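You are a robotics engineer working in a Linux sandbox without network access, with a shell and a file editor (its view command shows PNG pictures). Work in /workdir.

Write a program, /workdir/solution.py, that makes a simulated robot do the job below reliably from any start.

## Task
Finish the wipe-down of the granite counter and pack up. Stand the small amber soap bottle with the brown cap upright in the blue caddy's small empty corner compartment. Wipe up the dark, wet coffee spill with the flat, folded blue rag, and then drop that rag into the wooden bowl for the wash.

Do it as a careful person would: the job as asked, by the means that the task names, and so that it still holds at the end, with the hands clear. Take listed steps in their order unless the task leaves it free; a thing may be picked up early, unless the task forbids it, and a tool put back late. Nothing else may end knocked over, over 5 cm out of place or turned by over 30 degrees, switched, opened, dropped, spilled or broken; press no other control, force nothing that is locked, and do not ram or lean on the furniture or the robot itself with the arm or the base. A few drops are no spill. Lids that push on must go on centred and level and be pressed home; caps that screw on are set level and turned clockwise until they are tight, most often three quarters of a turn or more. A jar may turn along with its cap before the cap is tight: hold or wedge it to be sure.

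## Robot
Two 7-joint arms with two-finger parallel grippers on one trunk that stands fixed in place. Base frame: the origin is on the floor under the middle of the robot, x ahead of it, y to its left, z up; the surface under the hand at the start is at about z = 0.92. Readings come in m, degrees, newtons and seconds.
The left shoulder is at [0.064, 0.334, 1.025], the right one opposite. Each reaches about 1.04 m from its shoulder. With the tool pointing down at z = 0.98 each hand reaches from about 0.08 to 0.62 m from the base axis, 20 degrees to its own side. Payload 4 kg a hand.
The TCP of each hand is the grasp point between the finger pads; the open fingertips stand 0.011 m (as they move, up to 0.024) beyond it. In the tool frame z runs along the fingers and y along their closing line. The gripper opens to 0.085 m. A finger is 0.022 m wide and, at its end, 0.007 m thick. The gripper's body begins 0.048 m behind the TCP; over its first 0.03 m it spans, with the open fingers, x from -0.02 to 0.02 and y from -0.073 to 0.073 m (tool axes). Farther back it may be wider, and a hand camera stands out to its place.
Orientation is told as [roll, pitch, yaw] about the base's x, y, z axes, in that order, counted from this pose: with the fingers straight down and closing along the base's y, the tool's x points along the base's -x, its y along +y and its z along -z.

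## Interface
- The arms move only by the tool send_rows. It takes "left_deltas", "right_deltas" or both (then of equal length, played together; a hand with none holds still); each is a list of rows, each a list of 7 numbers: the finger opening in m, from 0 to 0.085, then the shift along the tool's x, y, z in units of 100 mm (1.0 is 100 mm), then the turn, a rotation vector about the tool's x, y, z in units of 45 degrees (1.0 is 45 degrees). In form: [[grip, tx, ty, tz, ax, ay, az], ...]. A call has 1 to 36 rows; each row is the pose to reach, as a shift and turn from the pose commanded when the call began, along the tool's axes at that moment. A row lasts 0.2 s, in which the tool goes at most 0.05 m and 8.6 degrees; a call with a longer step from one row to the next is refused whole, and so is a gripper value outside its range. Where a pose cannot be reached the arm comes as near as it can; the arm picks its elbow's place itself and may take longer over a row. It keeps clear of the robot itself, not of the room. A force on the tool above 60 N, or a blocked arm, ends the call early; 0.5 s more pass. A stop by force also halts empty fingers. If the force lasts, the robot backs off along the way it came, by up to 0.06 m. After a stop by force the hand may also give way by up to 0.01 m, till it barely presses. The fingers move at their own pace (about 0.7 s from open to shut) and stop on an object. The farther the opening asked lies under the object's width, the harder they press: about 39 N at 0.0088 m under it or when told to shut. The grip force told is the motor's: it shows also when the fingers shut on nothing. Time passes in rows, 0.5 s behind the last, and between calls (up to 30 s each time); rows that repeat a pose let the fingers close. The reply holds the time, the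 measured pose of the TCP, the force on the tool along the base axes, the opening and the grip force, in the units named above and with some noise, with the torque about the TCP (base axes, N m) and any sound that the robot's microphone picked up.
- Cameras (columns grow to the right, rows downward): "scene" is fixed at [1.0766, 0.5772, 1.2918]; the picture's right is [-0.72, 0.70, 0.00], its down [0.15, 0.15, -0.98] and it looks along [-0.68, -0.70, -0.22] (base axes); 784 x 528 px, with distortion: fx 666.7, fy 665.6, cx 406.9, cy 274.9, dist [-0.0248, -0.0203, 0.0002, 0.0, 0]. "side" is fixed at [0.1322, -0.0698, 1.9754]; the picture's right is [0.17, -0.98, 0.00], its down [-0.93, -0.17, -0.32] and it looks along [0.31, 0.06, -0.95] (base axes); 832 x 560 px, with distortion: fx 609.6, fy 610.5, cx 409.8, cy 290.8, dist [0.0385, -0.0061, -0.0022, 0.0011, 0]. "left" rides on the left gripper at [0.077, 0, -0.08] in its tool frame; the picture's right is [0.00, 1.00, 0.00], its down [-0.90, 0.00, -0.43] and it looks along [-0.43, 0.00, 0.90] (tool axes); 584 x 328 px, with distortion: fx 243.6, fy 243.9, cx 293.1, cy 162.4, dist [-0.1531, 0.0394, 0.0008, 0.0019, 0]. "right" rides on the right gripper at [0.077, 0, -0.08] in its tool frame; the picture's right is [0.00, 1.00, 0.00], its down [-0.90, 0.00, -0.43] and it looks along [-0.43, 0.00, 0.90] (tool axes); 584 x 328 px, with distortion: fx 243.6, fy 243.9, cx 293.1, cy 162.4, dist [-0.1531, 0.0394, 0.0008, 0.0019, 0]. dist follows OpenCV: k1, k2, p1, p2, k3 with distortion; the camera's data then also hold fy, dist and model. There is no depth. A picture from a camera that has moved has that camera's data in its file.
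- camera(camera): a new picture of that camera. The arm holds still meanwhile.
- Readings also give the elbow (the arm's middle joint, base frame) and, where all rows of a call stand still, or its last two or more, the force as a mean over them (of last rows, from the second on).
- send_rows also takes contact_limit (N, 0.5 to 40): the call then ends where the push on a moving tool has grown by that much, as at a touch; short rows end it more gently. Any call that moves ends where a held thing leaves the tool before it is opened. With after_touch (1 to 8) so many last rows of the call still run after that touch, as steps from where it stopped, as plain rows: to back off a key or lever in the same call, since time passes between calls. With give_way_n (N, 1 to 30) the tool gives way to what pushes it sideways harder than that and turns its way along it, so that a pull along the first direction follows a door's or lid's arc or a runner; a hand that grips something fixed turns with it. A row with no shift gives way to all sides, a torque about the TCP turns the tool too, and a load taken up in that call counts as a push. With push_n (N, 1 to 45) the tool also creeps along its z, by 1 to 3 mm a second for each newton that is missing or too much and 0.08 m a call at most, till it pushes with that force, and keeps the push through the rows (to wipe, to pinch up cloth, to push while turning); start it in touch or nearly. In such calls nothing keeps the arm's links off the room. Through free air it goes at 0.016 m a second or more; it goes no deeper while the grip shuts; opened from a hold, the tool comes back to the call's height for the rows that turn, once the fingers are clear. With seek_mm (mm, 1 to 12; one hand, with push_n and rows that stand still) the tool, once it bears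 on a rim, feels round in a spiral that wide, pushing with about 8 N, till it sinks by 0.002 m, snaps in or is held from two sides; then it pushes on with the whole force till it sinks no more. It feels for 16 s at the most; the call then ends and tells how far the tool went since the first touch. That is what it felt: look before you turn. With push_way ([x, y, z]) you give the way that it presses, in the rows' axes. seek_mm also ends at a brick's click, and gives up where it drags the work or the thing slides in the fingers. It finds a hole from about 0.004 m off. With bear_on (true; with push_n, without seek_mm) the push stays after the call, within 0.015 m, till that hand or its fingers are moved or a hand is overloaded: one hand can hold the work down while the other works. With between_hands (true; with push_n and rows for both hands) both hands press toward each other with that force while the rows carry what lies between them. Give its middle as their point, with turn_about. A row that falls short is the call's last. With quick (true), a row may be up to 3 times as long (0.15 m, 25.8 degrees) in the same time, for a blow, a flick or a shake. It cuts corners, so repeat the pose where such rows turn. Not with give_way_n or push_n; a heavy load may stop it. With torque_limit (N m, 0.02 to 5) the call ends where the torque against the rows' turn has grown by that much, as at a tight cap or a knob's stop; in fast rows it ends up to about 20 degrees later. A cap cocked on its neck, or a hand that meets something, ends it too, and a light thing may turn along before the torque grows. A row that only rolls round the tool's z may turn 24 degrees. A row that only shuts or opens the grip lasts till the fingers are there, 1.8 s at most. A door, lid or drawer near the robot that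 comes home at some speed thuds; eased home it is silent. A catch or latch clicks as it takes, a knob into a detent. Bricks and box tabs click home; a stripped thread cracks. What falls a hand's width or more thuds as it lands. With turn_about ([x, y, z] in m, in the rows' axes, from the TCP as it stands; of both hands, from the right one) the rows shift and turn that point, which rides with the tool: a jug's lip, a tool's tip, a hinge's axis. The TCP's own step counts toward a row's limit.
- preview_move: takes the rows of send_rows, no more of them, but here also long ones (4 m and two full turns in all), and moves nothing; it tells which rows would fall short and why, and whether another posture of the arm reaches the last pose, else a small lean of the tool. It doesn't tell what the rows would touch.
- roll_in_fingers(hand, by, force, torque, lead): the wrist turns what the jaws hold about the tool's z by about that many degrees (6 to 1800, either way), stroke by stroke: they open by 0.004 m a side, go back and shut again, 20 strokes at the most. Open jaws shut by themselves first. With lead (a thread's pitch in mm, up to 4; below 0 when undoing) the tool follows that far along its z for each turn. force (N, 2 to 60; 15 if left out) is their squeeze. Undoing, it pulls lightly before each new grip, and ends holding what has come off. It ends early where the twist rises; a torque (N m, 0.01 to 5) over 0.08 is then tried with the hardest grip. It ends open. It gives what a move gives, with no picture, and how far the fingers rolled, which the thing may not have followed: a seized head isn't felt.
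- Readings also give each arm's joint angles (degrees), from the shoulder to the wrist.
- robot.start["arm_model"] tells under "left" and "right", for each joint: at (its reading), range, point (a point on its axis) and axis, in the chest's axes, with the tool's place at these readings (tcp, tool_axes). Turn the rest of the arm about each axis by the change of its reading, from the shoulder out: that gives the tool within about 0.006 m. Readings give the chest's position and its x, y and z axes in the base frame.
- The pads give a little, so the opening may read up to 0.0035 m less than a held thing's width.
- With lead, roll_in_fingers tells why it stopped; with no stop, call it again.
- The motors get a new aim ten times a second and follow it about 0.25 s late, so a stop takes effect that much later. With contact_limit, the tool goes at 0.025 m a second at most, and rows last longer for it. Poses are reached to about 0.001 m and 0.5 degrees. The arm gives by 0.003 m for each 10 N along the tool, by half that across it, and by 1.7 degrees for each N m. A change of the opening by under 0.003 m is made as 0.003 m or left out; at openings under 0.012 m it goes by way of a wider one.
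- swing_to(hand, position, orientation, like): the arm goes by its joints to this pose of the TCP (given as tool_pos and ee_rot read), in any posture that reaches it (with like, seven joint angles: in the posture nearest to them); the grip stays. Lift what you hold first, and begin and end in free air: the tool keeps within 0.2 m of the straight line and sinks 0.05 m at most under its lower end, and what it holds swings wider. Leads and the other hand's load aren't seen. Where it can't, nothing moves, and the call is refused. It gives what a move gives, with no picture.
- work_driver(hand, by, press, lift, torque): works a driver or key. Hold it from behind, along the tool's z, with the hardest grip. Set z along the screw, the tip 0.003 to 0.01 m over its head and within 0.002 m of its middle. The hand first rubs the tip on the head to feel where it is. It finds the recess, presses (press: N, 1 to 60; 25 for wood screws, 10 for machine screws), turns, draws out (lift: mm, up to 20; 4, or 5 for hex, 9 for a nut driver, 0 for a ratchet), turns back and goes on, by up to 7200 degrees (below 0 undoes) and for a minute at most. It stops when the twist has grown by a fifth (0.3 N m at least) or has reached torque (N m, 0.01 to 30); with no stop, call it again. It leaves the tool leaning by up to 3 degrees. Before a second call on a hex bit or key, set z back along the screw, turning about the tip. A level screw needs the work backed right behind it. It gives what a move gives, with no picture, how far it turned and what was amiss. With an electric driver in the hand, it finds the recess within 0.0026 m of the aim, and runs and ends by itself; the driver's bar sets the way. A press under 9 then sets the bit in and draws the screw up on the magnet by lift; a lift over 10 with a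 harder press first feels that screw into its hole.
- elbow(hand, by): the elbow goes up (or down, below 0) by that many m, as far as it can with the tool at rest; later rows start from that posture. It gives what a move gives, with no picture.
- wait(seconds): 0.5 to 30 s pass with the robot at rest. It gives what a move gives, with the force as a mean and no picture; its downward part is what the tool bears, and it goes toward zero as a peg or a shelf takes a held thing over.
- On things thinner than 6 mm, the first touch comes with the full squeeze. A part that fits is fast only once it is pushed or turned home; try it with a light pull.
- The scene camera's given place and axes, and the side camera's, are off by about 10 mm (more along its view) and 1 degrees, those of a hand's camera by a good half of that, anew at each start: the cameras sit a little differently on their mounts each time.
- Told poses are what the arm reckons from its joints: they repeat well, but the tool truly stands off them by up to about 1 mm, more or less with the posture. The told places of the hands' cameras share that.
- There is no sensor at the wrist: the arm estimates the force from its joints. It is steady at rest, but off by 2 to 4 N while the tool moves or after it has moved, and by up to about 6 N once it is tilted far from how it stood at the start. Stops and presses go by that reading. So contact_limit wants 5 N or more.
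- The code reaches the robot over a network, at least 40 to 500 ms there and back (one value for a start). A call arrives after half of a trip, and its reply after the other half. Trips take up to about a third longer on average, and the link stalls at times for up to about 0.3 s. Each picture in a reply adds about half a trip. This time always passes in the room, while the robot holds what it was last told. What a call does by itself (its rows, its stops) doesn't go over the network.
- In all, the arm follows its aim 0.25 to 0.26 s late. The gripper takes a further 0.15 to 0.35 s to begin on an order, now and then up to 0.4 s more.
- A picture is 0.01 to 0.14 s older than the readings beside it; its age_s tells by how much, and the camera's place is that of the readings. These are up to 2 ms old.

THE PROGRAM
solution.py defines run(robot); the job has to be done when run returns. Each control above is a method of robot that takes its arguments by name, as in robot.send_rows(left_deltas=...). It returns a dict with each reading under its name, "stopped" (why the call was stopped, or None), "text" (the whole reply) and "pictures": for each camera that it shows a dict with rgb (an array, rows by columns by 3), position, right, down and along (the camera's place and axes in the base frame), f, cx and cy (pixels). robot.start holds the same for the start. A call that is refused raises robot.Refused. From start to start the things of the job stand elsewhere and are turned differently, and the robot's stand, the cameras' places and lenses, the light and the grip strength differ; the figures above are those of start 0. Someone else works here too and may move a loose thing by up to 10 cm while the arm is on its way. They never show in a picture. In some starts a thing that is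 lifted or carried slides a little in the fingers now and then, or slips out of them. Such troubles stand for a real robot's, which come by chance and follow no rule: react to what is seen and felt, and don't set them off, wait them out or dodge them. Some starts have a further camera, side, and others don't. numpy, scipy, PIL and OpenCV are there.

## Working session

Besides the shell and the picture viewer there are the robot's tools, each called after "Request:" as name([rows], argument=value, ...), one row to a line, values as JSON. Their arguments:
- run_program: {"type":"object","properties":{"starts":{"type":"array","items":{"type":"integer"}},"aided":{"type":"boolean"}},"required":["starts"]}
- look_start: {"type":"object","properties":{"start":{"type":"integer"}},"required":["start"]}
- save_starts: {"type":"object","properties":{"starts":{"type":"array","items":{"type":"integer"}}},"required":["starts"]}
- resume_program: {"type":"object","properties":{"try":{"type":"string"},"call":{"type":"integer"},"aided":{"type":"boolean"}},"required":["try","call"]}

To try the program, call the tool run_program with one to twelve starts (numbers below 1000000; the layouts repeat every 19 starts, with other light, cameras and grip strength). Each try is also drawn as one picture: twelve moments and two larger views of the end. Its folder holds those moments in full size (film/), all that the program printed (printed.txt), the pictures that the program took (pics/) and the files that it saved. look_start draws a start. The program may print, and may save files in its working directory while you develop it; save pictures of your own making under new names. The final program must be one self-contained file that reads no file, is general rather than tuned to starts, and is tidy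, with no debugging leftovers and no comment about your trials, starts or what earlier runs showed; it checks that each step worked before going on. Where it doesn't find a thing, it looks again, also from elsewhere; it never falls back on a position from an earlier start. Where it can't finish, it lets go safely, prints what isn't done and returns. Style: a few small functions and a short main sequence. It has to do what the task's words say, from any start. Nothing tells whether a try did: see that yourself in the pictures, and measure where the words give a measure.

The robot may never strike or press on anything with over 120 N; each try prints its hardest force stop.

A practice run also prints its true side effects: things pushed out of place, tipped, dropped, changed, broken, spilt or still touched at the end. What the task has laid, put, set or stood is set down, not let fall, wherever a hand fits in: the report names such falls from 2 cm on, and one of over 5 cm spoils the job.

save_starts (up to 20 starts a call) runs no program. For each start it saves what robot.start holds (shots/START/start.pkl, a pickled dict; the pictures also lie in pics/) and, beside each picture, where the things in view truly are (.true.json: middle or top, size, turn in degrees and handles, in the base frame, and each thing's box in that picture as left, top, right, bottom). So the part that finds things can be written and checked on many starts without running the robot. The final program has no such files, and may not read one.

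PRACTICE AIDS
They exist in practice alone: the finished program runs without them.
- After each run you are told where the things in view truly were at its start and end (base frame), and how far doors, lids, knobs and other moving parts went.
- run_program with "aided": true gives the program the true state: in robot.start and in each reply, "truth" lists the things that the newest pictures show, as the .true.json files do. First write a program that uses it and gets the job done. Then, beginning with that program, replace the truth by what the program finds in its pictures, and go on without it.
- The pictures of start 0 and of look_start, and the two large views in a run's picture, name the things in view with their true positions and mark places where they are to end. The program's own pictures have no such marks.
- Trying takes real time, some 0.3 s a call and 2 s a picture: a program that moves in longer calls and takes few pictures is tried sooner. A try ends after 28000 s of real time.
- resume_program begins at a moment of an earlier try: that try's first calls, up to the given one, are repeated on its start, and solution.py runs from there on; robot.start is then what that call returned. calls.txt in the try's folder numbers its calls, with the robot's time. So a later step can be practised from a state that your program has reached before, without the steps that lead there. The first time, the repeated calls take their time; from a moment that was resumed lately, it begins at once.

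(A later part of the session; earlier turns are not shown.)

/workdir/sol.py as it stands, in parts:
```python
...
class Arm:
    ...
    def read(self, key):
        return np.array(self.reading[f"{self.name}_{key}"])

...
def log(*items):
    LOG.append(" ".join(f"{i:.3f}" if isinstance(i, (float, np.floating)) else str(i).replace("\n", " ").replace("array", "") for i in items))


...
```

Request:
run_program(starts=[7,3,21,20,32,29], aided=true)

```text
start 7: the program ran to its end; ended at 419 s after 149 calls; force stops 0; side effects: green spray nozzle was changed; picture: runs/006_start7/film.png
truly, at the start (base frame, m): soap bottle middle [0.902, 0.196, 0.99], turned 12.0 degrees; small caddy well top [0.534, 0.213, 0.924], turned -6.0 degrees; microfibre rag middle [0.798, 0.034, 0.929], its own corners [[0.805, -0.03, 0.942], [0.736, -0.004, 0.935], [0.734, -0.004, 0.931], [0.807, -0.028, 0.938]], 20% lying open; wooden bowl middle [0.868, -0.281, 0.946], turned 10.0 degrees; window spray nozzle middle [0.496, 0.314, 1.166], turned to -0.0 degrees (shut -90.0, open 0.0); window spray trigger middle [0.511, 0.315, 1.137], turned to -0.0 degrees (shut 0.0, open 17.0); window spray head middle [0.54, 0.317, 1.061], turned 4.0 degrees; degreaser spray nozzle middle [0.616, 0.275, 1.166], turned to -90.0 degrees (shut -90.0, open 0.0); degreaser spray trigger middle [0.619, 0.287, 1.139], turned to -0.0 degrees (shut 0.0, open 17.0); window spray bottle middle [0.548, 0.318, 1.032], turned 4.0 degrees; degreaser spray head middle [0.624, 0.308, 1.058], turned 76.0 degrees; box flap middle [0.656, 0.228, 1.056], turned to -0.0 degrees (shut 0.0, open 170.0); refill spray nozzle middle [0.666, 0.294, 1.195], turned to -0.0 degrees (shut -90.0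, open 0.0); used dryer sheet middle [0.485, 0.061, 0.925], its own corners [[0.453, -0.053, 0.933], [0.544, -0.035, 0.92], [0.506, 0.143, 0.955], [0.525, 0.133, 0.932]], 62% lying open; refill spray trigger middle [0.678, 0.295, 1.167], turned to -0.0 degrees (shut 0.0, open 17.0); cleaning caddy middle [0.621, 0.257, 1.002], turned -6.0 degrees
truly, at the end (base frame, m): soap bottle middle [0.531, 0.211, 0.994], turned -4.0 degrees; small caddy well top [0.534, 0.213, 0.924], turned -6.0 degrees; microfibre rag middle [0.872, -0.284, 0.944], its own corners [[0.847, -0.326, 0.927], [0.798, -0.299, 0.95], [0.798, -0.293, 0.94], [0.853, -0.315, 0.927]], 15% lying open; wooden bowl middle [0.868, -0.281, 0.946], turned 10.0 degrees; window spray nozzle middle [0.495, 0.314, 1.166], turned to -0.0 degrees (shut -90.0, open 0.0); window spray trigger middle [0.511, 0.315, 1.137], turned to -0.0 degrees (shut 0.0, open 17.0); window spray head middle [0.54, 0.317, 1.061], turned 4.0 degrees; degreaser spray nozzle middle [0.616, 0.275, 1.166], turned to -90.0 degrees (shut -90.0, open 0.0); degreaser spray head middle [0.624, 0.308, 1.058], turned 76.0 degrees; degreaser spray trigger middle [0.619, 0.287, 1.139], turned to -0.0 degrees (shut 0.0, open 17.0); refill spray nozzle middle [0.666, 0.294, 1.195], turned to -0.0 degrees (shut -90.0, open 0.0); flip lid middle [0.531, 0.211, 1.071], turned to -0.0 degrees (shut 0.0, open 150.0); refill spray trigger middle [0.678, 0.295, 1.167], turned to -0.0 degrees (shut 0.0, open 17.0); cap middle [0.531, 0.211, 1.059], turned -4.0 degrees; window spray bottle middle [0.548, 0.318, 1.032], turned 4.0 degrees; refill spray head middle [0.701, 0.296, 1.121], turned 4.0 degrees
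truly, parts that move: window spray nozzle turns from -90 (shut) to 0 (open) degrees: -0 at the start, -0 to -0 on the way, -0 at the end; window spray trigger turns from 0 (shut) to 17 (open) degrees: -0 at the start, -0 to -0 on the way, -0 at the end; degreaser spray nozzle turns from -90 (shut) to 0 (open) degrees: -90 at the start, -90 to -90 on the way, -90 at the end; degreaser spray trigger turns from 0 (shut) to 17 (open) degrees: -0 at the start, -0 to -0 on the way, -0 at the end; box flap turns from 0 (shut) to 170 (open) degrees: -0 at the start, -0 to -0 on the way, -0 at the end; refill spray nozzle turns from -90 (shut) to 0 (open) degrees: -0 at the start, -0 to -0 on the way, -0 at the end; refill spray trigger turns from 0 (shut) to 17 (open) degrees: -0 at the start, -0 to -0 on the way, -0 at the end; surface spray nozzle turns from -90 (shut) to 0 (open) degrees: -0 at the start, -41.8 to -0 on the way, -41.8 at the end
Trouble: the bottle has moved
Trouble: the bottle has moved
Done.

start 3: the program crashed; ended at 143 s after 43 calls; force stops 0; side effects: soap is still touched; soap/cap is still touched; soap lid is still touched; soap does not stay where it was left; soap/cap does not stay where it was left; picture: runs/006_start3/film.png
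truly, at the start (base frame, m): soap bottle middle [0.938, 0.164, 0.99], turned -9.0 degrees; small caddy well top [0.534, 0.213, 0.924], turned -6.0 degrees; microfibre rag middle [0.798, 0.034, 0.929], its own corners [[0.805, -0.03, 0.942], [0.736, -0.004, 0.935], [0.734, -0.004, 0.931], [0.807, -0.028, 0.938]], 20% lying open; wooden bowl middle [0.894, -0.234, 0.946], turned -36.0 degrees; window spray nozzle middle [0.496, 0.314, 1.166], turned to -0.0 degrees (shut -90.0, open 0.0); window spray trigger middle [0.511, 0.315, 1.137], turned to -0.0 degrees (shut 0.0, open 17.0); window spray head middle [0.54, 0.317, 1.061], turned 4.0 degrees; microfibre rag middle [0.453, -0.232, 0.927], its own corners [[0.521, -0.201, 0.933], [0.512, -0.174, 0.929], [0.519, -0.174, 0.923], [0.517, -0.188, 0.935]], 26% lying open; degreaser spray nozzle middle [0.616, 0.275, 1.166], turned to -90.0 degrees (shut -90.0, open 0.0); degreaser spray trigger middle [0.619, 0.287, 1.139], turned to -0.0 degrees (shut 0.0, open 17.0); used dryer sheet middle [0.485, 0.061, 0.925], its own corners [[0.453, -0.053, 0.933], [0.544, -0.035, 0.92], [0.506, 0.143, 0.955], [0.525, 0.133, 0.932]], 62% lying open; window spray bottle middle [0.548, 0.318, 1.032], turned 4.0 degrees; degreaser spray head middle [0.624, 0.308, 1.058], turned 76.0 degrees; refill spray nozzle middle [0.666, 0.294, 1.195], turned to -0.0 degrees (shut -90.0, open 0.0); box flap middle [0.656, 0.228, 1.056], turned to -0.0 degrees (shut 0.0, open 170.0); refill spray trigger middle [0.678, 0.295, 1.167], turned to -0.0 degrees (shut 0.0, open 17.0)
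truly, at the end (base frame, m): soap bottle middle [0.93, 0.156, 1.007], turned -11.0 degrees; small caddy well top [0.534, 0.213, 0.924], turned -6.0 degrees; microfibre rag middle [0.798, 0.034, 0.929], its own corners [[0.805, -0.03, 0.942], [0.736, -0.004, 0.935], [0.734, -0.004, 0.931], [0.807, -0.028, 0.938]], 20% lying open; wooden bowl middle [0.894, -0.234, 0.946], turned -36.0 degrees; cap middle [0.933, 0.158, 1.072], turned -11.0 degrees; flip lid middle [0.933, 0.158, 1.084], turned to 0.7 degrees (shut 0.0, open 150.0); surface spray trigger middle [0.821, 0.172, 1.103], turned to -0.0 degrees (shut 0.0, open 17.0); surface spray nozzle middle [0.827, 0.161, 1.131], turned to -0.0 degrees (shut -90.0, open 0.0); surface spray head middle [0.812, 0.193, 1.039], turned 114.0 degrees; surface spray bottle middle [0.81, 0.198, 1.011], turned 114.0 degrees; window spray nozzle middle [0.495, 0.314, 1.166], turned to -0.0 degrees (shut -90.0, open 0.0); refill spray bottle middle [0.706, 0.297, 1.094], turned 4.0 degrees; window spray trigger middle [0.511, 0.315, 1.137], turned to -0.0 degrees (shut 0.0, open 17.0); window spray head middle [0.54, 0.317, 1.061], turned 4.0 degrees; baking soda can middle [0.7, 0.299, 0.973], turned -10.0 degrees; box flap middle [0.656, 0.228, 1.056], turned to -0.0 degrees (shut 0.0, open 170.0)
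truly, parts that move: window spray nozzle turns from -90 (shut) to 0 (open) degrees: -0 at the start, -0 to -0 on the way, -0 at the end; window spray trigger turns from 0 (shut) to 17 (open) degrees: -0 at the start, -0 to -0 on the way, -0 at the end; degreaser spray nozzle turns from -90 (shut) to 0 (open) degrees: -90 at the start, -90 to -90 on the way, -90 at the end; degreaser spray trigger turns from 0 (shut) to 17 (open) degrees: -0 at the start, -0 to -0 on the way, -0 at the end; refill spray nozzle turns from -90 (shut) to 0 (open) degrees: -0 at the start, -0 to -0 on the way, -0 at the end; box flap turns from 0 (shut) to 170 (open) degrees: -0 at the start, -0 to -0 on the way, -0 at the end; refill spray trigger turns from 0 (shut) to 17 (open) degrees: -0 at the start, -0 to -0 on the way, -0 at the end; surface spray nozzle turns from -90 (shut) to 0 (open) degrees: -0 at the start, -0 to -0 on the way, -0 at the end
Trouble: the bottle did not go into the compartment
Trouble: the hand did not get where it was sent
Trouble: the hand did not get where it was sent
Traceback (most recent call last):
  File "solution.py", line 667, in run
    _run(robot)
    ~~~~^^^^^^^
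  File "solution.py", line 643, in run
    job.withdraw()
    ~~~~~~~~~~~~^^
  File "solution.py", line 505, in withdraw
    self.travel(arm, shifted(arm.source, up=0.04), np.inf)
    ~~~~~~~~~~~^^^^^^^^^^^^^^^^^^^^^^^^^^^^^^^^^^^^^^^^^^^
  File "solution.py", line 455, in travel
    arm.reach(*vias, goal, stride=0.025 if arm.load else 0.035)
    ~~~~~~~~~^^^^^^^^^^^^^^^^^^^^^^^^^^^^^^^^^^^^^^^^^^^^^^^^^^
  File "solution.py", line 407, in reach
    raise Retry("the hand did not get where it was sent")
<run_path>.Retry: the hand did not get where it was sent

start 21: the program ran to its end; ended at 450 s after 168 calls; force stops 0; side effects: none; picture: runs/006_start21/film.png
truly, at the start (base frame, m): soap bottle middle [0.581, 0.073, 0.99], turned -45.0 degrees; small caddy well top [0.534, 0.213, 0.924], turned -6.0 degrees; microfibre rag middle [0.798, 0.034, 0.929], its own corners [[0.805, -0.03, 0.942], [0.736, -0.004, 0.935], [0.734, -0.004, 0.931], [0.807, -0.028, 0.938]], 20% lying open; wooden bowl middle [0.682, -0.22, 0.946], turned -24.0 degrees; window spray nozzle middle [0.496, 0.314, 1.166], turned to -0.0 degrees (shut -90.0, open 0.0); microfibre rag middle [0.453, -0.232, 0.927], its own corners [[0.521, -0.201, 0.933], [0.512, -0.174, 0.929], [0.519, -0.174, 0.923], [0.517, -0.188, 0.935]], 26% lying open; window spray trigger middle [0.511, 0.315, 1.137], turned to -0.0 degrees (shut 0.0, open 17.0); flip lid middle [0.581, 0.073, 1.067], turned to -0.0 degrees (shut 0.0, open 150.0); cap middle [0.581, 0.073, 1.055], turned -45.0 degrees; window spray head middle [0.54, 0.317, 1.061], turned 4.0 degrees; used dryer sheet middle [0.485, 0.061, 0.925], its own corners [[0.453, -0.053, 0.933], [0.544, -0.035, 0.92], [0.506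, 0.143, 0.955], [0.525, 0.133, 0.932]], 62% lying open; degreaser spray nozzle middle [0.616, 0.275, 1.166], turned to -90.0 degrees (shut -90.0, open 0.0); degreaser spray trigger middle [0.619, 0.287, 1.139], turned to -0.0 degrees (shut 0.0, open 17.0); window spray bottle middle [0.548, 0.318, 1.032], turned 4.0 degrees; degreaser spray head middle [0.624, 0.308, 1.058], turned 76.0 degrees; box flap middle [0.656, 0.228, 1.056], turned to -0.0 degrees (shut 0.0, open 170.0)
truly, at the end (base frame, m): soap bottle middle [0.531, 0.214, 0.994], turned -147.0 degrees; small caddy well top [0.534, 0.213, 0.924], turned -6.0 degrees; microfibre rag middle [0.682, -0.225, 0.945], its own corners [[0.62, -0.231, 0.927], [0.632, -0.169, 0.947], [0.639, -0.166, 0.936], [0.65, -0.221, 0.927]], 15% lying open; wooden bowl middle [0.682, -0.22, 0.946], turned -24.0 degrees; window spray nozzle middle [0.495, 0.314, 1.166], turned to -0.0 degrees (shut -90.0, open 0.0); window spray trigger middle [0.511, 0.315, 1.137], turned to -0.0 degrees (shut 0.0, open 17.0); window spray head middle [0.54, 0.317, 1.061], turned 4.0 degrees; degreaser spray nozzle middle [0.616, 0.275, 1.166], turned to -90.0 degrees (shut -90.0, open 0.0); degreaser spray head middle [0.624, 0.308, 1.058], turned 76.0 degrees; degreaser spray trigger middle [0.619, 0.287, 1.139], turned to -0.0 degrees (shut 0.0, open 17.0); refill spray nozzle middle [0.666, 0.294, 1.195], turned to -0.0 degrees (shut -90.0, open 0.0); flip lid middle [0.531, 0.214, 1.071], turned to -0.0 degrees (shut 0.0, open 150.0); refill spray trigger middle [0.678, 0.295, 1.167], turned to -0.0 degrees (shut 0.0, open 17.0); cap middle [0.531, 0.214, 1.059], turned -147.0 degrees; window spray bottle middle [0.548, 0.318,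 1.032], turned 4.0 degrees; refill spray head middle [0.701, 0.296, 1.121], turned 4.0 degrees
truly, parts that move: window spray nozzle turns from -90 (shut) to 0 (open) degrees: -0 at the start, -0 to -0 on the way, -0 at the end; window spray trigger turns from 0 (shut) to 17 (open) degrees: -0 at the start, -0 to -0 on the way, -0 at the end; flip lid turns from 0 (shut) to 150 (open) degrees: -0 at the start, -0 to 0.6 on the way, -0 at the end; degreaser spray nozzle turns from -90 (shut) to 0 (open) degrees: -90 at the start, -90 to -90 on the way, -90 at the end; degreaser spray trigger turns from 0 (shut) to 17 (open) degrees: -0 at the start, -0 to -0 on the way, -0 at the end; box flap turns from 0 (shut) to 170 (open) degrees: -0 at the start, -0 to -0 on the way, -0 at the end; refill spray nozzle turns from -90 (shut) to 0 (open) degrees: -0 at the start, -0 to -0 on the way, -0 at the end; refill spray trigger turns from 0 (shut) to 17 (open) degrees: -0 at the start, -0 to -0 on the way, -0 at the end
Trouble: the bottle is not in the hand
Trouble: the bottle is not in the hand
Done.

start 20: the program ran to its end; ended at 265 s after 104 calls; force stops 0; side effects: none; picture: runs/006_start20/film.png
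truly, at the start (base frame, m): soap bottle middle [0.399, -0.175, 0.99], turned 85.0 degrees; small caddy well top [0.766, -0.213, 0.924], turned 174.0 degrees; microfibre rag middle [0.502, -0.034, 0.929], its own corners [[0.495, 0.03, 0.942], [0.564, 0.004, 0.935], [0.566, 0.004, 0.931], [0.493, 0.028, 0.938]], 20% lying open; wooden bowl middle [0.566, 0.304, 0.946], turned 94.0 degrees; surface spray nozzle middle [0.473, -0.161, 1.131], turned to -0.0 degrees (shut -90.0, open 0.0); surface spray head middle [0.488, -0.193, 1.039], turned -66.0 degrees; surface spray trigger middle [0.479, -0.172, 1.103], turned to -0.0 degrees (shut 0.0, open 17.0); flip lid middle [0.399, -0.175, 1.067], turned to -0.0 degrees (shut 0.0, open 150.0); cap middle [0.399, -0.175, 1.055], turned 84.0 degrees; surface spray bottle middle [0.49, -0.198, 1.011], turned -66.0 degrees; refill spray head middle [0.599, -0.296, 1.121], turned -176.0 degrees; refill spray bottle middle [0.594, -0.297, 1.094], turned -176.0 degrees; refill spray trigger middle [0.622, -0.295, 1.167], turned to -0.0 degrees (shut 0.0, open 17.0); refill spray nozzle middle [0.634, -0.294, 1.195], turned to -0.0 degrees (shut -90.0, open 0.0); box flap middle [0.644, -0.228, 1.056], turned to -0.0 degrees (shut 0.0, open 170.0); degreaser spray nozzle middle [0.684, -0.275, 1.166], turned to -90.0 degrees (shut -90.0, open 0.0)
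truly, at the end (base frame, m): soap bottle middle [0.764, -0.206, 0.994], turned 38.0 degrees; small caddy well top [0.766, -0.213, 0.924], turned 174.0 degrees; microfibre rag middle [0.559, 0.311, 0.946], its own corners [[0.618, 0.331, 0.927], [0.616, 0.264, 0.939], [0.601, 0.254, 0.932], [0.603, 0.336, 0.927]], 15% lying open; wooden bowl middle [0.566, 0.304, 0.946], turned 94.0 degrees; refill spray head middle [0.599, -0.296, 1.121], turned -176.0 degrees; refill spray nozzle middle [0.634, -0.294, 1.195], turned to -0.0 degrees (shut -90.0, open 0.0); refill spray trigger middle [0.621, -0.295, 1.167], turned to -0.0 degrees (shut 0.0, open 17.0); surface spray head middle [0.488, -0.193, 1.039], turned -66.0 degrees; surface spray nozzle middle [0.473, -0.161, 1.131], turned to -0.0 degrees (shut -90.0, open 0.0); surface spray trigger middle [0.479, -0.172, 1.103], turned to -0.0 degrees (shut 0.0, open 17.0); refill spray bottle middle [0.594, -0.297, 1.094], turned -176.0 degrees; degreaser spray head middle [0.676, -0.308, 1.058], turned -104.0 degrees; degreaser spray nozzle middle [0.684, -0.275, 1.166], turned to -90.0 degrees (shut -90.0, open 0.0); degreaser spray trigger middle [0.681, -0.287, 1.139], turned to -0.0 degrees (shut 0.0, open 17.0); surface spray bottle middle [0.49, -0.198, 1.011], turned -66.0 degrees; mirror plate middle [0.325, 0.56, 0.924], turned -180.0 degrees
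truly, parts that move: surface spray nozzle turns from -90 (shut) to 0 (open) degrees: -0 at the start, -0 to -0 on the way, -0 at the end; surface spray trigger turns from 0 (shut) to 17 (open) degrees: -0 at the start, -0 to -0 on the way, -0 at the end; flip lid turns from 0 (shut) to 150 (open) degrees: -0 at the start, -0 to 0.8 on the way, 0 at the end; refill spray trigger turns from 0 (shut) to 17 (open) degrees: -0 at the start, -0 to -0 on the way, -0 at the end; refill spray nozzle turns from -90 (shut) to 0 (open) degrees: -0 at the start, -0 to -0 on the way, -0 at the end; box flap turns from 0 (shut) to 170 (open) degrees: -0 at the start, -0 to -0 on the way, -0 at the end; degreaser spray nozzle turns from -90 (shut) to 0 (open) degrees: -90 at the start, -90 to -90 on the way, -90 at the end; degreaser spray trigger turns from 0 (shut) to 17 (open) degrees: -0 at the start, -0 to -0 on the way, -0 at the end
Done.

start 32: the program ran to its end; ended at 389 s after 144 calls; force stops 0; side effects: none; picture: runs/006_start32/film.png
truly, at the start (base frame, m): soap bottle middle [0.436, -0.288, 0.99], turned -30.0 degrees; small caddy well top [0.766, -0.213, 0.924], turned 174.0 degrees; microfibre rag middle [0.502, -0.034, 0.929], its own corners [[0.495, 0.03, 0.942], [0.564, 0.004, 0.935], [0.566, 0.004, 0.931], [0.493, 0.028, 0.938]], 20% lying open; wooden bowl middle [0.476, 0.215, 0.946], turned 74.0 degrees; surface spray nozzle middle [0.473, -0.161, 1.131], turned to -0.0 degrees (shut -90.0, open 0.0); surface spray head middle [0.488, -0.193, 1.039], turned -66.0 degrees; surface spray trigger middle [0.479, -0.172, 1.103], turned to -0.0 degrees (shut 0.0, open 17.0); flip lid middle [0.436, -0.288, 1.067], turned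 to -0.0 degrees (shut 0.0, open 150.0); cap middle [0.436, -0.288, 1.055], turned -30.0 degrees; surface spray bottle middle [0.49, -0.198, 1.011], turned -66.0 degrees; refill spray head middle [0.599, -0.296, 1.121], turned -176.0 degrees; refill spray trigger middle [0.622, -0.295, 1.167], turned to -0.0 degrees (shut 0.0, open 17.0); refill spray nozzle middle [0.634, -0.294, 1.195], turned to -0.0 degrees (shut -90.0, open 0.0); refill spray bottle middle [0.594, -0.297, 1.094], turned -176.0 degrees; box flap middle [0.644, -0.228, 1.056], turned to -0.0 degrees (shut 0.0, open 170.0); degreaser spray nozzle middle [0.684, -0.275, 1.166], turned to -90.0 degrees (shut -90.0, open 0.0)
truly, at the end (base frame, m): soap bottle middle [0.765, -0.21, 0.994], turned -111.0 degrees; microfibre rag middle [0.476, 0.206, 0.95], its own corners [[0.437, 0.249, 0.932], [0.509, 0.253, 0.932], [0.519, 0.238, 0.937], [0.44, 0.229, 0.931]], 12% lying open; wooden bowl middle [0.476, 0.215, 0.946], turned 74.0 degrees; refill spray head middle [0.599, -0.296, 1.121], turned -176.0 degrees; refill spray nozzle middle [0.634, -0.294, 1.195], turned to -0.0 degrees (shut -90.0, open 0.0); refill spray trigger middle [0.621, -0.295, 1.167], turned to -0.0 degrees (shut 0.0, open 17.0); surface spray head middle [0.488, -0.193, 1.039], turned -66.0 degrees; surface spray nozzle middle [0.473, -0.161, 1.131], turned to -0.0 degrees (shut -90.0, open 0.0); surface spray trigger middle [0.479, -0.172, 1.103], turned to -0.0 degrees (shut 0.0, open 17.0); refill spray bottle middle [0.594, -0.297, 1.094], turned -176.0 degrees; degreaser spray head middle [0.676, -0.308, 1.058], turned -104.0 degrees; degreaser spray nozzle middle [0.684, -0.275, 1.166], turned to -90.0 degrees (shut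 -90.0, open 0.0); degreaser spray trigger middle [0.681, -0.287, 1.139], turned to -0.0 degrees (shut 0.0, open 17.0); surface spray bottle middle [0.49, -0.198, 1.011], turned -66.0 degrees; mirror plate middle [0.325, 0.56, 0.924], turned -180.0 degrees; box flap middle [0.644, -0.228, 1.056], turned to -0.0 degrees (shut 0.0, open 170.0)
truly, parts that move: surface spray nozzle turns from -90 (shut) to 0 (open) degrees: -0 at the start, -0 to -0 on the way, -0 at the end; surface spray trigger turns from 0 (shut) to 17 (open) degrees: -0 at the start, -0 to -0 on the way, -0 at the end; flip lid turns from 0 (shut) to 150 (open) degrees: -0 at the start, -0 to 0.5 on the way, -0 at the end; refill spray trigger turns from 0 (shut) to 17 (open) degrees: -0 at the start, -0 to -0 on the way, -0 at the end; refill spray nozzle turns from -90 (shut) to 0 (open) degrees: -0 at the start, -0 to -0 on the way, -0 at the end; box flap turns from 0 (shut) to 170 (open) degrees: -0 at the start, -0 to -0 on the way, -0 at the end; degreaser spray nozzle turns from -90 (shut) to 0 (open) degrees: -90 at the start, -90 to -90 on the way, -90 at the end; degreaser spray trigger turns from 0 (shut) to 17 (open) degrees: -0 at the start, -0 to -0 on the way, -0 at the end
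Trouble: the bottle did not go into the compartment
Done.

start 29: the program ran to its end; ended at 397 s after 144 calls; force stops 0; side effects: none; picture: runs/006_start29/film.png
truly, at the start (base frame, m): soap bottle middle [0.393, -0.287, 0.99], turned -5.0 degrees; small caddy well top [0.766, -0.313, 0.924], turned 174.0 degrees; microfibre rag middle [0.502, -0.134, 0.929], its own corners [[0.495, -0.07, 0.942], [0.563, -0.096, 0.935], [0.566, -0.096, 0.931], [0.493, -0.072, 0.938]], 20% lying open; wooden bowl middle [0.376, 0.164, 0.946], turned -92.0 degrees; flip lid middle [0.393, -0.287, 1.067], turned to -0.0 degrees (shut 0.0, open 150.0); cap middle [0.393, -0.287, 1.055], turned -5.0 degrees; surface spray nozzle middle [0.473, -0.261, 1.131], turned to -0.0 degrees (shut -90.0, open 0.0); surface spray trigger middle [0.478, -0.273, 1.103], turned to -0.0 degrees (shut 0.0, open 17.0); surface spray head middle [0.488, -0.293, 1.039], turned -66.0 degrees; surface spray bottle middle [0.49, -0.298, 1.011], turned -66.0 degrees; refill spray head middle [0.599, -0.397, 1.121], turned -176.0 degrees; refill spray bottle middle [0.594, -0.397, 1.094], turned -176.0 degrees; refill spray trigger middle [0.621, -0.395, 1.167], turned to -0.0 degrees (shut 0.0, open 17.0); refill spray nozzle middle [0.634, -0.394, 1.195], turned to -0.0 degrees (shut -90.0, open 0.0); box flap middle [0.644, -0.328, 1.056], turned to -0.0 degrees (shut 0.0, open 170.0); baking soda can middle [0.6, -0.399, 0.973], turned 170.0 degrees
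truly, at the end (base frame, m): soap bottle middle [0.765, -0.313, 0.994], turned -89.0 degrees; small caddy well top [0.766, -0.313, 0.924], turned 174.0 degrees; microfibre rag middle [0.381, 0.156, 0.945], its own corners [[0.332, 0.172, 0.927], [0.347, 0.224, 0.951], [0.348, 0.224, 0.946], [0.351, 0.167, 0.927]], 14% lying open; wooden bowl middle [0.376, 0.164, 0.946], turned -92.0 degrees; refill spray head middle [0.599, -0.397, 1.121], turned -176.0 degrees; surface spray nozzle middle [0.473, -0.261, 1.131], turned to -0.0 degrees (shut -90.0, open 0.0); surface spray head middle [0.488, -0.293, 1.039], turned -66.0 degrees; surface spray trigger middle [0.478, -0.273, 1.103], turned to -0.0 degrees (shut 0.0, open 17.0); refill spray nozzle middle [0.634, -0.394, 1.195], turned to -0.0 degrees (shut -90.0, open 0.0); refill spray trigger middle [0.621, -0.395, 1.167], turned to -0.0 degrees (shut 0.0, open 17.0); refill spray bottle middle [0.594, -0.397, 1.094], turned -176.0 degrees; degreaser spray head middle [0.676, -0.408, 1.058], turned -104.0 degrees; degreaser spray nozzle middle [0.684, -0.375, 1.166], turned to -90.0 degrees (shut -90.0, open 0.0); degreaser spray trigger middle [0.681, -0.387, 1.139], turned to -0.0 degrees (shut 0.0, open 17.0); surface spray bottle middle [0.49, -0.298, 1.011], turned -66.0 degrees; box flap middle [0.644, -0.328, 1.056], turned to -0.0 degrees (shut 0.0, open 170.0)
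truly, parts that move: flip lid turns from 0 (shut) to 150 (open) degrees: -0 at the start, -0 to 0.8 on the way, 0 at the end; surface spray nozzle turns from -90 (shut) to 0 (open) degrees: -0 at the start, -0 to -0 on the way, -0 at the end; surface spray trigger turns from 0 (shut) to 17 (open) degrees: -0 at the start, -0 to -0 on the way, -0 at the end; refill spray trigger turns from 0 (shut) to 17 (open) degrees: -0 at the start, -0 to -0 on the way, -0 at the end; refill spray nozzle turns from -90 (shut) to 0 (open) degrees: -0 at the start, -0 to -0 on the way, -0 at the end; box flap turns from 0 (shut) to 170 (open) degrees: -0 at the start, -0 to -0 on the way, -0 at the end; degreaser spray nozzle turns from -90 (shut) to 0 (open) degrees: -90 at the start, -90 to -90 on the way, -90 at the end; degreaser spray trigger turns from 0 (shut) to 17 (open) degrees: -0 at the start, -0 to -0 on the way, -0 at the end
Trouble: the bottle did not go into the compartment
Done.
```

```bash
cd /workdir; python3 tools/rep.py 6
```

```text
== 006_start20 Done.
  [(0.71,[[-57,58],[-57,58]]),(0.68,[[0,48],[-42,48]])] T85 grip0.03/32.8 T25 [p11 bottle .764,-.209,1.117 tilt1] touch@1.062 [p15 bottle .764,-.207,.995 tilt1] T35 [p21 rag .847,.232,.927] [p22 rag .502,-.034,.929] [(0.56,[[18,0],[-54,0],[-105,0]]),(0.75,[[6,35],[63,35],[84,35]])] T63 touch@0.94 grip0.0143/30.2 before:597 T37 touch@0.95 T39 cells:0 T32 [p33 rag .847,.232,.927] [p34 rag .847,.232,.927] [p35 rag .847,.232,.927] [p36 rag .847,.232,.927] T104 [p37 rag .559,.311,.946] [p42 rag .847,.232,.927] [p43 rag .559,.311,.946]
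== 006_start21 Trouble: the bottle is not in the hand | Trouble: the bottle is not in the hand | Done.
  [(0.38,[[-9,43],[33,43]]),(0.33,[[75,43],[27,43]])] T109 grip0.0299/20.0 T26 
  STOP@1.199 stopped in row 8 (right hand): the held thing left the tool; the commanded pose is now the measured one heard: thud stopped in row 8 (right hand): the held thing left the tool; the commanded pose is now the measured one
  
  TROUBLE the bottle is not in the hand grip0.0/15.5 T118 [p11 bottle .557,.118,.993 tilt25] [p17 rag .453,-.232,.927] [p18 rag .798,.034,.929] [(0.62,[[57,43],[3,43]]),(0.56,[[54,43],[57,43]])] T109 grip0.0304/19.9 T-1 
  STOP@1.116 stopped in row 10 (right hand): the held thing left the tool; the commanded pose is now the measured one stopped in row 10 (right hand): the held thing left the tool; the commanded pose is now the measured one
  
  TROUBLE the bottle is not in the hand grip0.0/16.0 T78 [p22 bottle .492,.036,.991 tilt1] [(0.35,[[-51,43],[15,43]]),(0.32,[[48,43],[27,43]])] T109 [p30 rag .453,-.232,.927] [p31 rag .798,.034,.929] [p31 rag .453,-.232,.927] grip0.0328/19.7 [p32 rag .798,.034,.929] T26 [p33 bottle .531,.211,1.106 tilt2] touch@1.07 [p37 bottle .531,.211,.995 tilt2] T39 [(1.03,[[24,55],[-60,55],[-18,55]]),(1.05,[[27,60],[9,60],[12,60]])] T70 touch@0.944 grip0.0148/19.5 before:742 T35 touch@0.952 T40 cells:0 T32 [p55 rag .453,-.232,.927] [p56 rag .453,-.232,.927] [p57 rag .453,-.232,.927] [p58 rag .453,-.232,.927] T92 [p59 rag .682,-.225,.945]
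== 006_start29 Trouble: the bottle did not go into the compartment | Done.
  [(1.03,[[-60,73],[-60,73]]),(0.56,[[-15,43],[-48,43]])] T100 grip0.0324/25.8 T25 [p11 bottle .762,-.312,1.118 tilt3] touch@1.151 [p15 bottle .762,-.313,1.085 tilt3] 
  TROUBLE the bottle did not go into the compartment grip0.0324/25.7 T8 touch@1.057 T31 [p16 bottle .391,-.294,.99] [(1.33,[[-81,68],[-48,68]]),(0.61,[[39,43],[-45,43]])] T107 grip0.0316/25.7 T26 [p27 bottle .765,-.312,1.117 tilt1] touch@1.061 [p31 bottle .765,-.313,.995] T35 [(0.6,[[-42,5],[-27,5],[-78,5]]),(0.57,[[30,0],[105,0],[105,0]])] T58 touch@0.94 grip0.0152/25.9 before:707 T37 touch@0.949 T41 cells:0 T32 T103 [p53 rag .381,.156,.945]
== 006_start3 travel |     arm.reach(*vias, goal, stride=0.025 if arm.load else 0.035) |     ~~~~~~~~~^^^^^^^^^^^^^^^^^^^^^^^^^^^^^^^^^^^^^^^^^^^^^^^^^^ |   File "solution.py", line 407, in reach |     raise Retry("the hand did not get where it was sent") | <run_path>.Retry: the hand did not get where it was sent
  [p6 rag .453,-.232,.927] [p7 rag .798,.034,.929] [(2.73,[[36,83],[78,83]]),(1.15,[[48,88],[45,88]])] T27 grip0.0296/37.2 T20 [p11 bottle .52,.201,1.127 tilt1] touch@1.154 [p15 bottle .521,.2,1.09] 
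  TROUBLE the bottle did not go into the compartment grip0.0296/36.9 T9 
  TROUBLE the hand did not get where it was sent grip0.0323/31.1 T13 
  STOP@1.054 stopped in row 11 (right hand): the arm was blocked (hand on something outside); the commanded pose is now the measured one stops so far: 2 stopped in row 11 (right hand): the arm was blocked (hand on something outside); the commanded pose is now the measured 
  
  TROUBLE the hand did not get where it was sent grip0.0328/30.7 T13 
  MSG  stops so far: 2
 
== 006_start32 Trouble: the bottle did not go into the compartment | Done.
  [(0.89,[[-51,58],[-60,58]]),(0.67,[[42,48],[-42,48]])] T83 grip0.03/43.6 T25 [p11 bottle .761,-.205,1.118 tilt1] touch@1.152 [p15 bottle .761,-.207,1.086 tilt1] 
  TROUBLE the bottle did not go into the compartment grip0.03/43.9 T9 touch@1.057 T35 [p16 bottle .434,-.292,.99] [(2.46,[[-75,68],[-69,68]]),(0.74,[[42,48],[-39,48]])] T79 grip0.0304/42.9 T25 [p27 bottle .765,-.21,1.118 tilt1] touch@1.062 [p31 bottle .766,-.21,.995] T34 [p37 rag .847,.232,.927] [p38 rag .502,-.034,.929] [(0.56,[[-21,0],[12,0],[-63,0]]),(0.64,[[18,15],[78,15],[93,15]])] T60 touch@0.941 grip0.0144/40.8 before:762 T37 touch@0.951 T40 cells:0 T32 [p49 rag .847,.232,.927] [p50 rag .847,.232,.927] [p51 rag .847,.232,.927] [p52 rag .847,.232,.927] T107 [p53 rag .476,.206,.95] [p58 rag .847,.232,.927] [p59 rag .476,.206,.95]
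== 006_start7 Trouble: the bottle has moved | Trouble: the bottle has moved | Done.
  [p6 rag .453,-.232,.927] [p7 rag .798,.034,.929] [(2.6,[[-60,73],[78,73]]),(3.23,[[57,88],[45,88]])] T19 
  TROUBLE the bottle has moved T24 [p15 rag .453,-.232,.927] [p16 rag .798,.034,.929] [(2.19,[[-60,73],[75,73]]),(4.74,[[57,83],[57,83]])] T19 
  TROUBLE the bottle has moved T24 [p24 rag .453,-.232,.927] [p25 rag .798,.034,.929] [(8.97,[[45,88],[78,88]]),(3.31,[[57,88],[42,88]])] T0 grip0.03/30.1 T-2 [p29 bottle .528,.208,1.12] touch@1.059 [p33 bottle .53,.21,.995 tilt1] T34 [p40 rag .453,-.232,.927] [p41 rag .798,.034,.929] [(162.27,[[27,65],[-36,65],[-3,65]]),(1.04,[[27,60],[3,60],[12,60]])] T90 touch@0.943 grip0.0136/29.2 before:746 T37 touch@0.949 T38 cells:0 T32 T105 [p55 rag .872,-.284,.944] [p61 rag .453,-.232,.927] [p62 rag .872,-.284,.944]
```

```bash
cd /workdir; cat > tools/blog.py <<'E'
import sys,re
L=open(sys.argv[1]+'/log.txt').read().split('\n'); a,b=int(sys.argv[2]),int(sys.argv[3]); on=a<0
for l in L:
    if l.startswith('picture'):
        n=int(l.split()[1]); on=on or n>=a
        if n>b: break
        m=re.search(r"'soap bottle', (\[[^\]]+\], \w+)",l); l='p%d %s %s'%(n,l.split()[2],m[1] if m else '')
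    if on and not re.match(r'find (bowl|rag|spill)|caddy|plans',l):
        l=re.sub(r'\s+',' ',l).replace('0.','.').replace('[ ','[').replace(' ]',']')
        if l.startswith('sent') and len(sys.argv)<5: l=re.sub(r' op (\S+) \[[^\]]+\] \S+',r' \1',l)
        if l.startswith('route'): l=l[:l.index('[[')]
        print(l[:230])
E
for s in 29 32; do echo == $s; python3 tools/blog.py runs/006_start$s 7 15 | grep -v "^p1[234]" ; done; echo == 3; python3 tools/blog.py runs/006_start3 7 20 q | grep -v "^p1[234]"
```

```text
== 29
p7 right [.393, -.287, .99], 0
sent right [.365 -.42 1.335 1. 42.] -> [.366 -.42 1.337 1.1 41.8] F [. 1.8 1.9] .0853 None 
find bottle [.392 -.289] 4.499
things {'bottle': ([.392, -.289]), 'bowl': ([.376, .163]), 'rag': ([.498, -.138]), 'spill': ([.353, -.11]), 'caddy': ([.678, -.356, 6.175]), 'spray': ([.489, -.294, 1.92])} True
fingers .046 .1 [.366 -.42 1.337 1.067 41.8] [. 1.8 1.9]
route right [.346 -.276 1.195 -15. 43.] cost .005 clear .100 
sent right [.346 -.276 1.195 -15. 43.] -> [.346 -.276 1.194 -15.111 43.202] F [-.3 .4 1.7] .0464 None 
sent right [.346 -.276 1.195 -15. 43.] -> [.346 -.276 1.196 -14.956 42.804] F [1.2 . 2.2] .0464 None 
p8 right [.393, -.287, .99], 0
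find bottle [.393 -.29] .953
sent right [.353 -.279 1.098 -15. 43.] -> [.353 -.28 1.097 -15.04 42.902] F [.5 .4 1.8] .046 None 
p9 right [.393, -.287, .99], 0
find bottle [.394 -.29] 1.910
sent right [.394 -.29 1.054 -15. 43.] -> [.394 -.29 1.054 -15.032 43.] F [1.3 -.1 1.3] .0464 None 
fingers .0324 25.8 [.395 -.29 1.057 -14.919 43.403] [.8 -.1 2.9]
p10 right [.393, -.291, .991], 2
sent right [.394 -.29 1.066 -15. 43.] -> [.393 -.29 1.064 -15.007 42.702] F [.3 . -.1] .0324 None 
route right [.765 -.312 1.184 -48. 43.] cost .138 clear .025 
sent right [.765 -.312 1.184 -48. 43.] -> [.765 -.312 1.184 -48.096 42.901] F [. 1.9 -.4] .0324 None 
p11 scene [.762, -.312, 1.118], 3
refit (([.68 , -.339, 6.179]), np.float64(.7267946243286133))
sent right [.765 -.312 1.049 -48. 43.] -> [.765 -.313 1.151 -48.131 43.3] F [-.8 .4 1.] .0324 stopped in row 5 (right hand): the force on the tool changed by as much as was asked; the commanded pose now lies on the row's line, as 
p15 right [.762, -.313, 1.085], 3
TROUBLE the bottle did not go into the compartment
fingers .0324 25.7 [.765 -.313 1.151 -48.068 43.] [.6 .2 .6]
route right [.395 -.29 1.097 -14.919 43.403] cost .244 clear .008 
sent right [.395 -.29 1.097 -14.919 43.403] -> [.395 -.29 1.096 -14.532 43.2] F [1. 2.3 -1.4] .0324 None 
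sent right [.395 -.29 1.052 -14.919 43.403] -> [.395 -.29 1.057 -15.069 43.9] F [.3 -.7 .9] .0324 stopped in row 9 (right hand): the force on the tool changed by as much as was asked; the commanded pose now lies on the row's line,
fingers .0484 .1 [.395 -.29 1.057 -15.1 43.9] [.5 -.4 .7]
sent right [.355 -.279 1.101 -15.1 43.9] -> [.355 -.279 1.1 -14.907 43.601] F [3.6 .6 .] .0484 None 
route right [.365 -.42 1.335 1. 42.] cost .051 clear .031 
sent right [.365 -.42 1.335 1. 42.] -> [.365 -.421 1.335 9.767 42.] F [.3 .9 .6] .0484 None 
== 32
p7 right [.436, -.288, .99], 0
sent right [.365 -.42 1.335 1. 42.] -> [.366 -.419 1.334 1.167 42.] F [.9 .8 -2.2] .085 None 
find bottle [.436 -.286] 4.483
things {'bottle': ([.436, -.286]), 'bowl': ([.476, .215]), 'rag': ([.5 , -.034]), 'spill': ([.352, -.009]), 'caddy': ([.679, -.255, 6.176]), 'spray': ([.49 , -.196, 1.92])} True
fingers .0464 .1 [.366 -.42 1.334 1.167 42.] [1. .8 -2.2]
route right [.397 -.32 1.191 42. 48.] cost .003 clear .083 
sent right [.397 -.32 1.191 42. 48.] -> [.398 -.321 1.191 41.876 48.301] F [.9 .1 -2.3] .0464 None 
sent right [.397 -.32 1.191 42. 48.] -> [.397 -.32 1.191 41.897 48.001] F [1.1 . -2.5] .0464 None 
p8 right [.436, -.288, .99], 0
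find bottle [.438 -.287] .947
sent right [.405 -.316 1.094 42. 48.] -> [.405 -.318 1.093 42.326 47.6] F [.5 -.2 -1.8] .0464 None 
p9 right [.436, -.288, .99], 0
find bottle [.439 -.286] 1.891
sent right [.439 -.286 1.054 42. 48.] -> [.439 -.285 1.055 41.751 48.2] F [1.3 -.2 -2.1] .046 None 
fingers .03 43.6 [.439 -.286 1.056 41.75 48.5] [. .4 2.8]
p10 right [.435, -.289, .99], 0
sent right [.439 -.286 1.066 42. 48.] -> [.439 -.285 1.064 41.8 47.8] F [1.5 .3 -3.5] .03 None 
route right [.766 -.211 1.184 -42. 48.] cost .149 clear .025 
sent right [.766 -.211 1.184 -42. 48.] -> [.765 -.21 1.184 -41.826 47.9] F [-.4 .6 -2.9] .03 None 
p11 scene [.761, -.205, 1.118], 1
refit (([.681, -.24 , 6.188]), np.float64(.7031823476155599))
sent right [.766 -.211 1.049 -42. 48.] -> [.766 -.211 1.152 -41.851 48.] F [-.6 .2 -.5] .03 stopped in row 5 (right hand): the force on the tool changed by as much as was asked; the commanded pose now lies on the row's line, as fa
p15 right [.761, -.207, 1.086], 1
TROUBLE the bottle did not go into the compartment
fingers .03 43.9 [.766 -.21 1.152 -41.849 48.] [. -.5 -.6]
route right [.439 -.286 1.096 41.75 48.5] cost .250 clear .009 
sent right [.439 -.286 1.096 41.75 48.5] -> [.438 -.286 1.097 41.425 48.5] F [.6 .3 -3.7] .03 None 
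sent right [.439 -.286 1.051 41.75 48.5] -> [.439 -.286 1.057 42.125 48.5] F [.5 -.2 -2.] .03 stopped in row 10 (right hand): the force on the tool changed by as much as was asked; the commanded pose now lies on the row's line, as
fingers .0488 .0 [.439 -.286 1.057 42.125 48.5] [.9 -.2 -2.]
sent right [.406 -.316 1.097 42.125 48.5] -> [.406 -.316 1.097 42.05 48.5] F [1.6 1.1 -1.9] .0488 None 
route right [.365 -.42 1.335 1. 42.] cost .039 clear .035 
sent right [.365 -.42 1.335 1. 42.] -> [.366 -.42 1.335 9.834 41.9] F [-.3 .2 -1.1] .0488 None 
== 3
p7 right [.938, .164, .99], 0
sent right [.365 -.42 1.335 1. 42.] -> [.366 -.419 1.333 9.998 42.401] F [-.4 -1.4 -.2] op .0853 [-1.1 -2.3 2.4 81. -19.6 84.6 37.4] 37.800 None 
find bottle [.937 .165] 3.551
things {'bottle': ([.937, .165]), 'bowl': ([.893, -.232]), 'rag': ([.799, .04]), 'spill': ([.945, .01]), 'caddy': ([.621, .256, 3.037]), 'spray': ([.81 , .197, 5.061])} True
fingers .0464 .1 [.365 -.419 1.333 9.997 42.501] [.3 -1.4 .3]
route right [.89 .113 1.146 48. 88.] cost .086 clear .027 
sent right [.89 .113 1.146 48. 88.] -> [.89 .113 1.146 48.091 87.851] F [-3. -1.1 -1.5] op .0464 [16.4 57. -5. 51.2 -113. 31.3 121.9] 74.100 None 
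sent right [.89 .113 1.146 48. 88.] -> [.89 .113 1.146 48.001 88.001] F [-2.4 -1.1 -1.7] op .0464 [16.5 57. -5. 51.3 -113.5 31.4 122.9] 75.000 None 
p8 right [.938, .164, .99], 0
find bottle [.945 .173] .963
sent right [.905 .129 1.056 48. 88.] -> [.906 .128 1.056 48.001 88.101] F [-2.9 -1.7 -2.8] op .0464 [17.4 66.1 -5.4 48.3 -122. 33.8 133.6] 77.200 None 
p9 right [.938, .164, .99], 0
find bottle [.947 .174] 1.823
sent right [.947 .174 1.054 48. 88.] -> [.946 .174 1.054 48.101 87.901] F [-3. -2.4 -1.8] op .046 [21.9 78.8 2.2 18.5 -102. 27.3 102.2] 79.500 None 
fingers .0296 37.2 [.946 .174 1.054 48. 88.] [-3. -2.5 -1.6]
p10 right [.938, .164, .991], 0
sent right [.947 .174 1.066 48. 88.] -> [.947 .174 1.056 48.095 87.511] F [-3.4 -2.5 -4.6] op .0296 [22. 79.1 3.4 17.2 -10. 27.2 98.5] 83.600 None 
route right [.534 .212 1.184 45. 88.] cost .190 clear .020 
sent right [.534 .212 1.184 45. 88.] -> [.532 .214 1.191 44.603 88.42] F [-2.5 -1.4 -2.7] op .0296 [36.3 25.8 -22.2 107.7 -17.6 -43.5 22.5] 10.700 None 
p11 scene [.52, .201, 1.127], 1
refit (([.621, .257, 3.035]), np.float64(.6862316767374674))
sent right [.534 .212 1.049 45. 88.] -> [.533 .213 1.154 44.502 88.61] F [-3. -1.4 -.3] op .0296 [36.4 29.9 -22.1 11.4 -14.8 -5.1 2.5] 105.200 stopped in row 6 (right hand): the force on the tool changed by as much as was asked; t
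p15 right [.521, .2, 1.09], 0
TROUBLE the bottle did not go into the compartment
fingers .0296 36.9 [.533 .213 1.154 44.602 88.606] [-3. -1.3 -.6]
route right [.946 .174 1.094 48. 88.] cost .423 clear .009 
sent right [.946 .174 1.094 48. 88.] -> [.947 .177 1.075 48.387 87.147] F [-2.4 -1.6 -4.1] op .0323 [23.8 79.1 21.6 13.4 -108.4 29.6 87.8] 123.700 None 
TROUBLE the hand did not get where it was sent
fingers .0323 31.1 [.948 .177 1.054 48.466 86.24] [-1.2 -1.3 -3.6]
route right [.946 .174 1.094 48. 88.] cost .324 clear .013 
sent right [.946 .174 1.094 48. 88.] -> [.948 .175 1.054 47.766 85.799] F [-3.6 -1.9 -3.8] op .0328 [23.7 79.1 16.5 16. -105.5 28.6 9.6] 133.600 stopped in row 11 (right hand): the arm was blocked (hand on something outside); the 
TROUBLE the hand did not get where it was sent
fingers .0328 3.7 [.948 .175 1.054 47.767 85.797] [-3.6 -1.8 -3.7]
route right [.946 .174 1.094 48. 88.] cost .331 clear .013 
sent right [.946 .174 1.094 48. 88.] -> [.947 .177 1.07 47.787 86.938] F [-2.5 -1.6 -2.7] op .0332 [23.4 78.3 13.3 15.9 -103.4 28.1 91.6] 143.300 None stops so far: 2
```

```bash
cd /workdir; cat > tools/pics.py <<'E'
import sys,pickle,numpy as np,cv2
# pics.py out ncol width run:idx,idx ...
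out,nc,w=sys.argv[1],int(sys.argv[2]),int(sys.argv[3]); ims=[]
for a in sys.argv[4:]:
    d,ix=a.split(':'); K=pickle.load(open(f'/workdir/runs/{d}/views.pkl','rb'))[1]
    for i in ix.split(','):
        i,*crop=i.split('@'); im=K[int(i)][1]['rgb'][...,::-1]
        if crop: x,y,cw=map(int,crop[0].split('x')); im=im[y:y+int(cw*.6),x:x+cw]
        im=cv2.resize(im,(w,int(w*.6)),interpolation=cv2.INTER_CUBIC).copy(); cv2.putText(im,f'{d} p{i} {K[int(i)][0]}',(3,14),0,.5,(0,255,255)); ims.append(im)
ims+=[0*ims[0]]*(-len(ims)%nc); cv2.imwrite(out,np.vstack([np.hstack(ims[i:i+nc]) for i in range(0,len(ims),nc)]))
E
python3 tools/pics.py out/g.png 4 400 006_start29:8,9,10,15 006_start32:8,9,10,15 006_start3:8,9,10,15 006_start7:8,17,27,28
```

```text
(no output)
```

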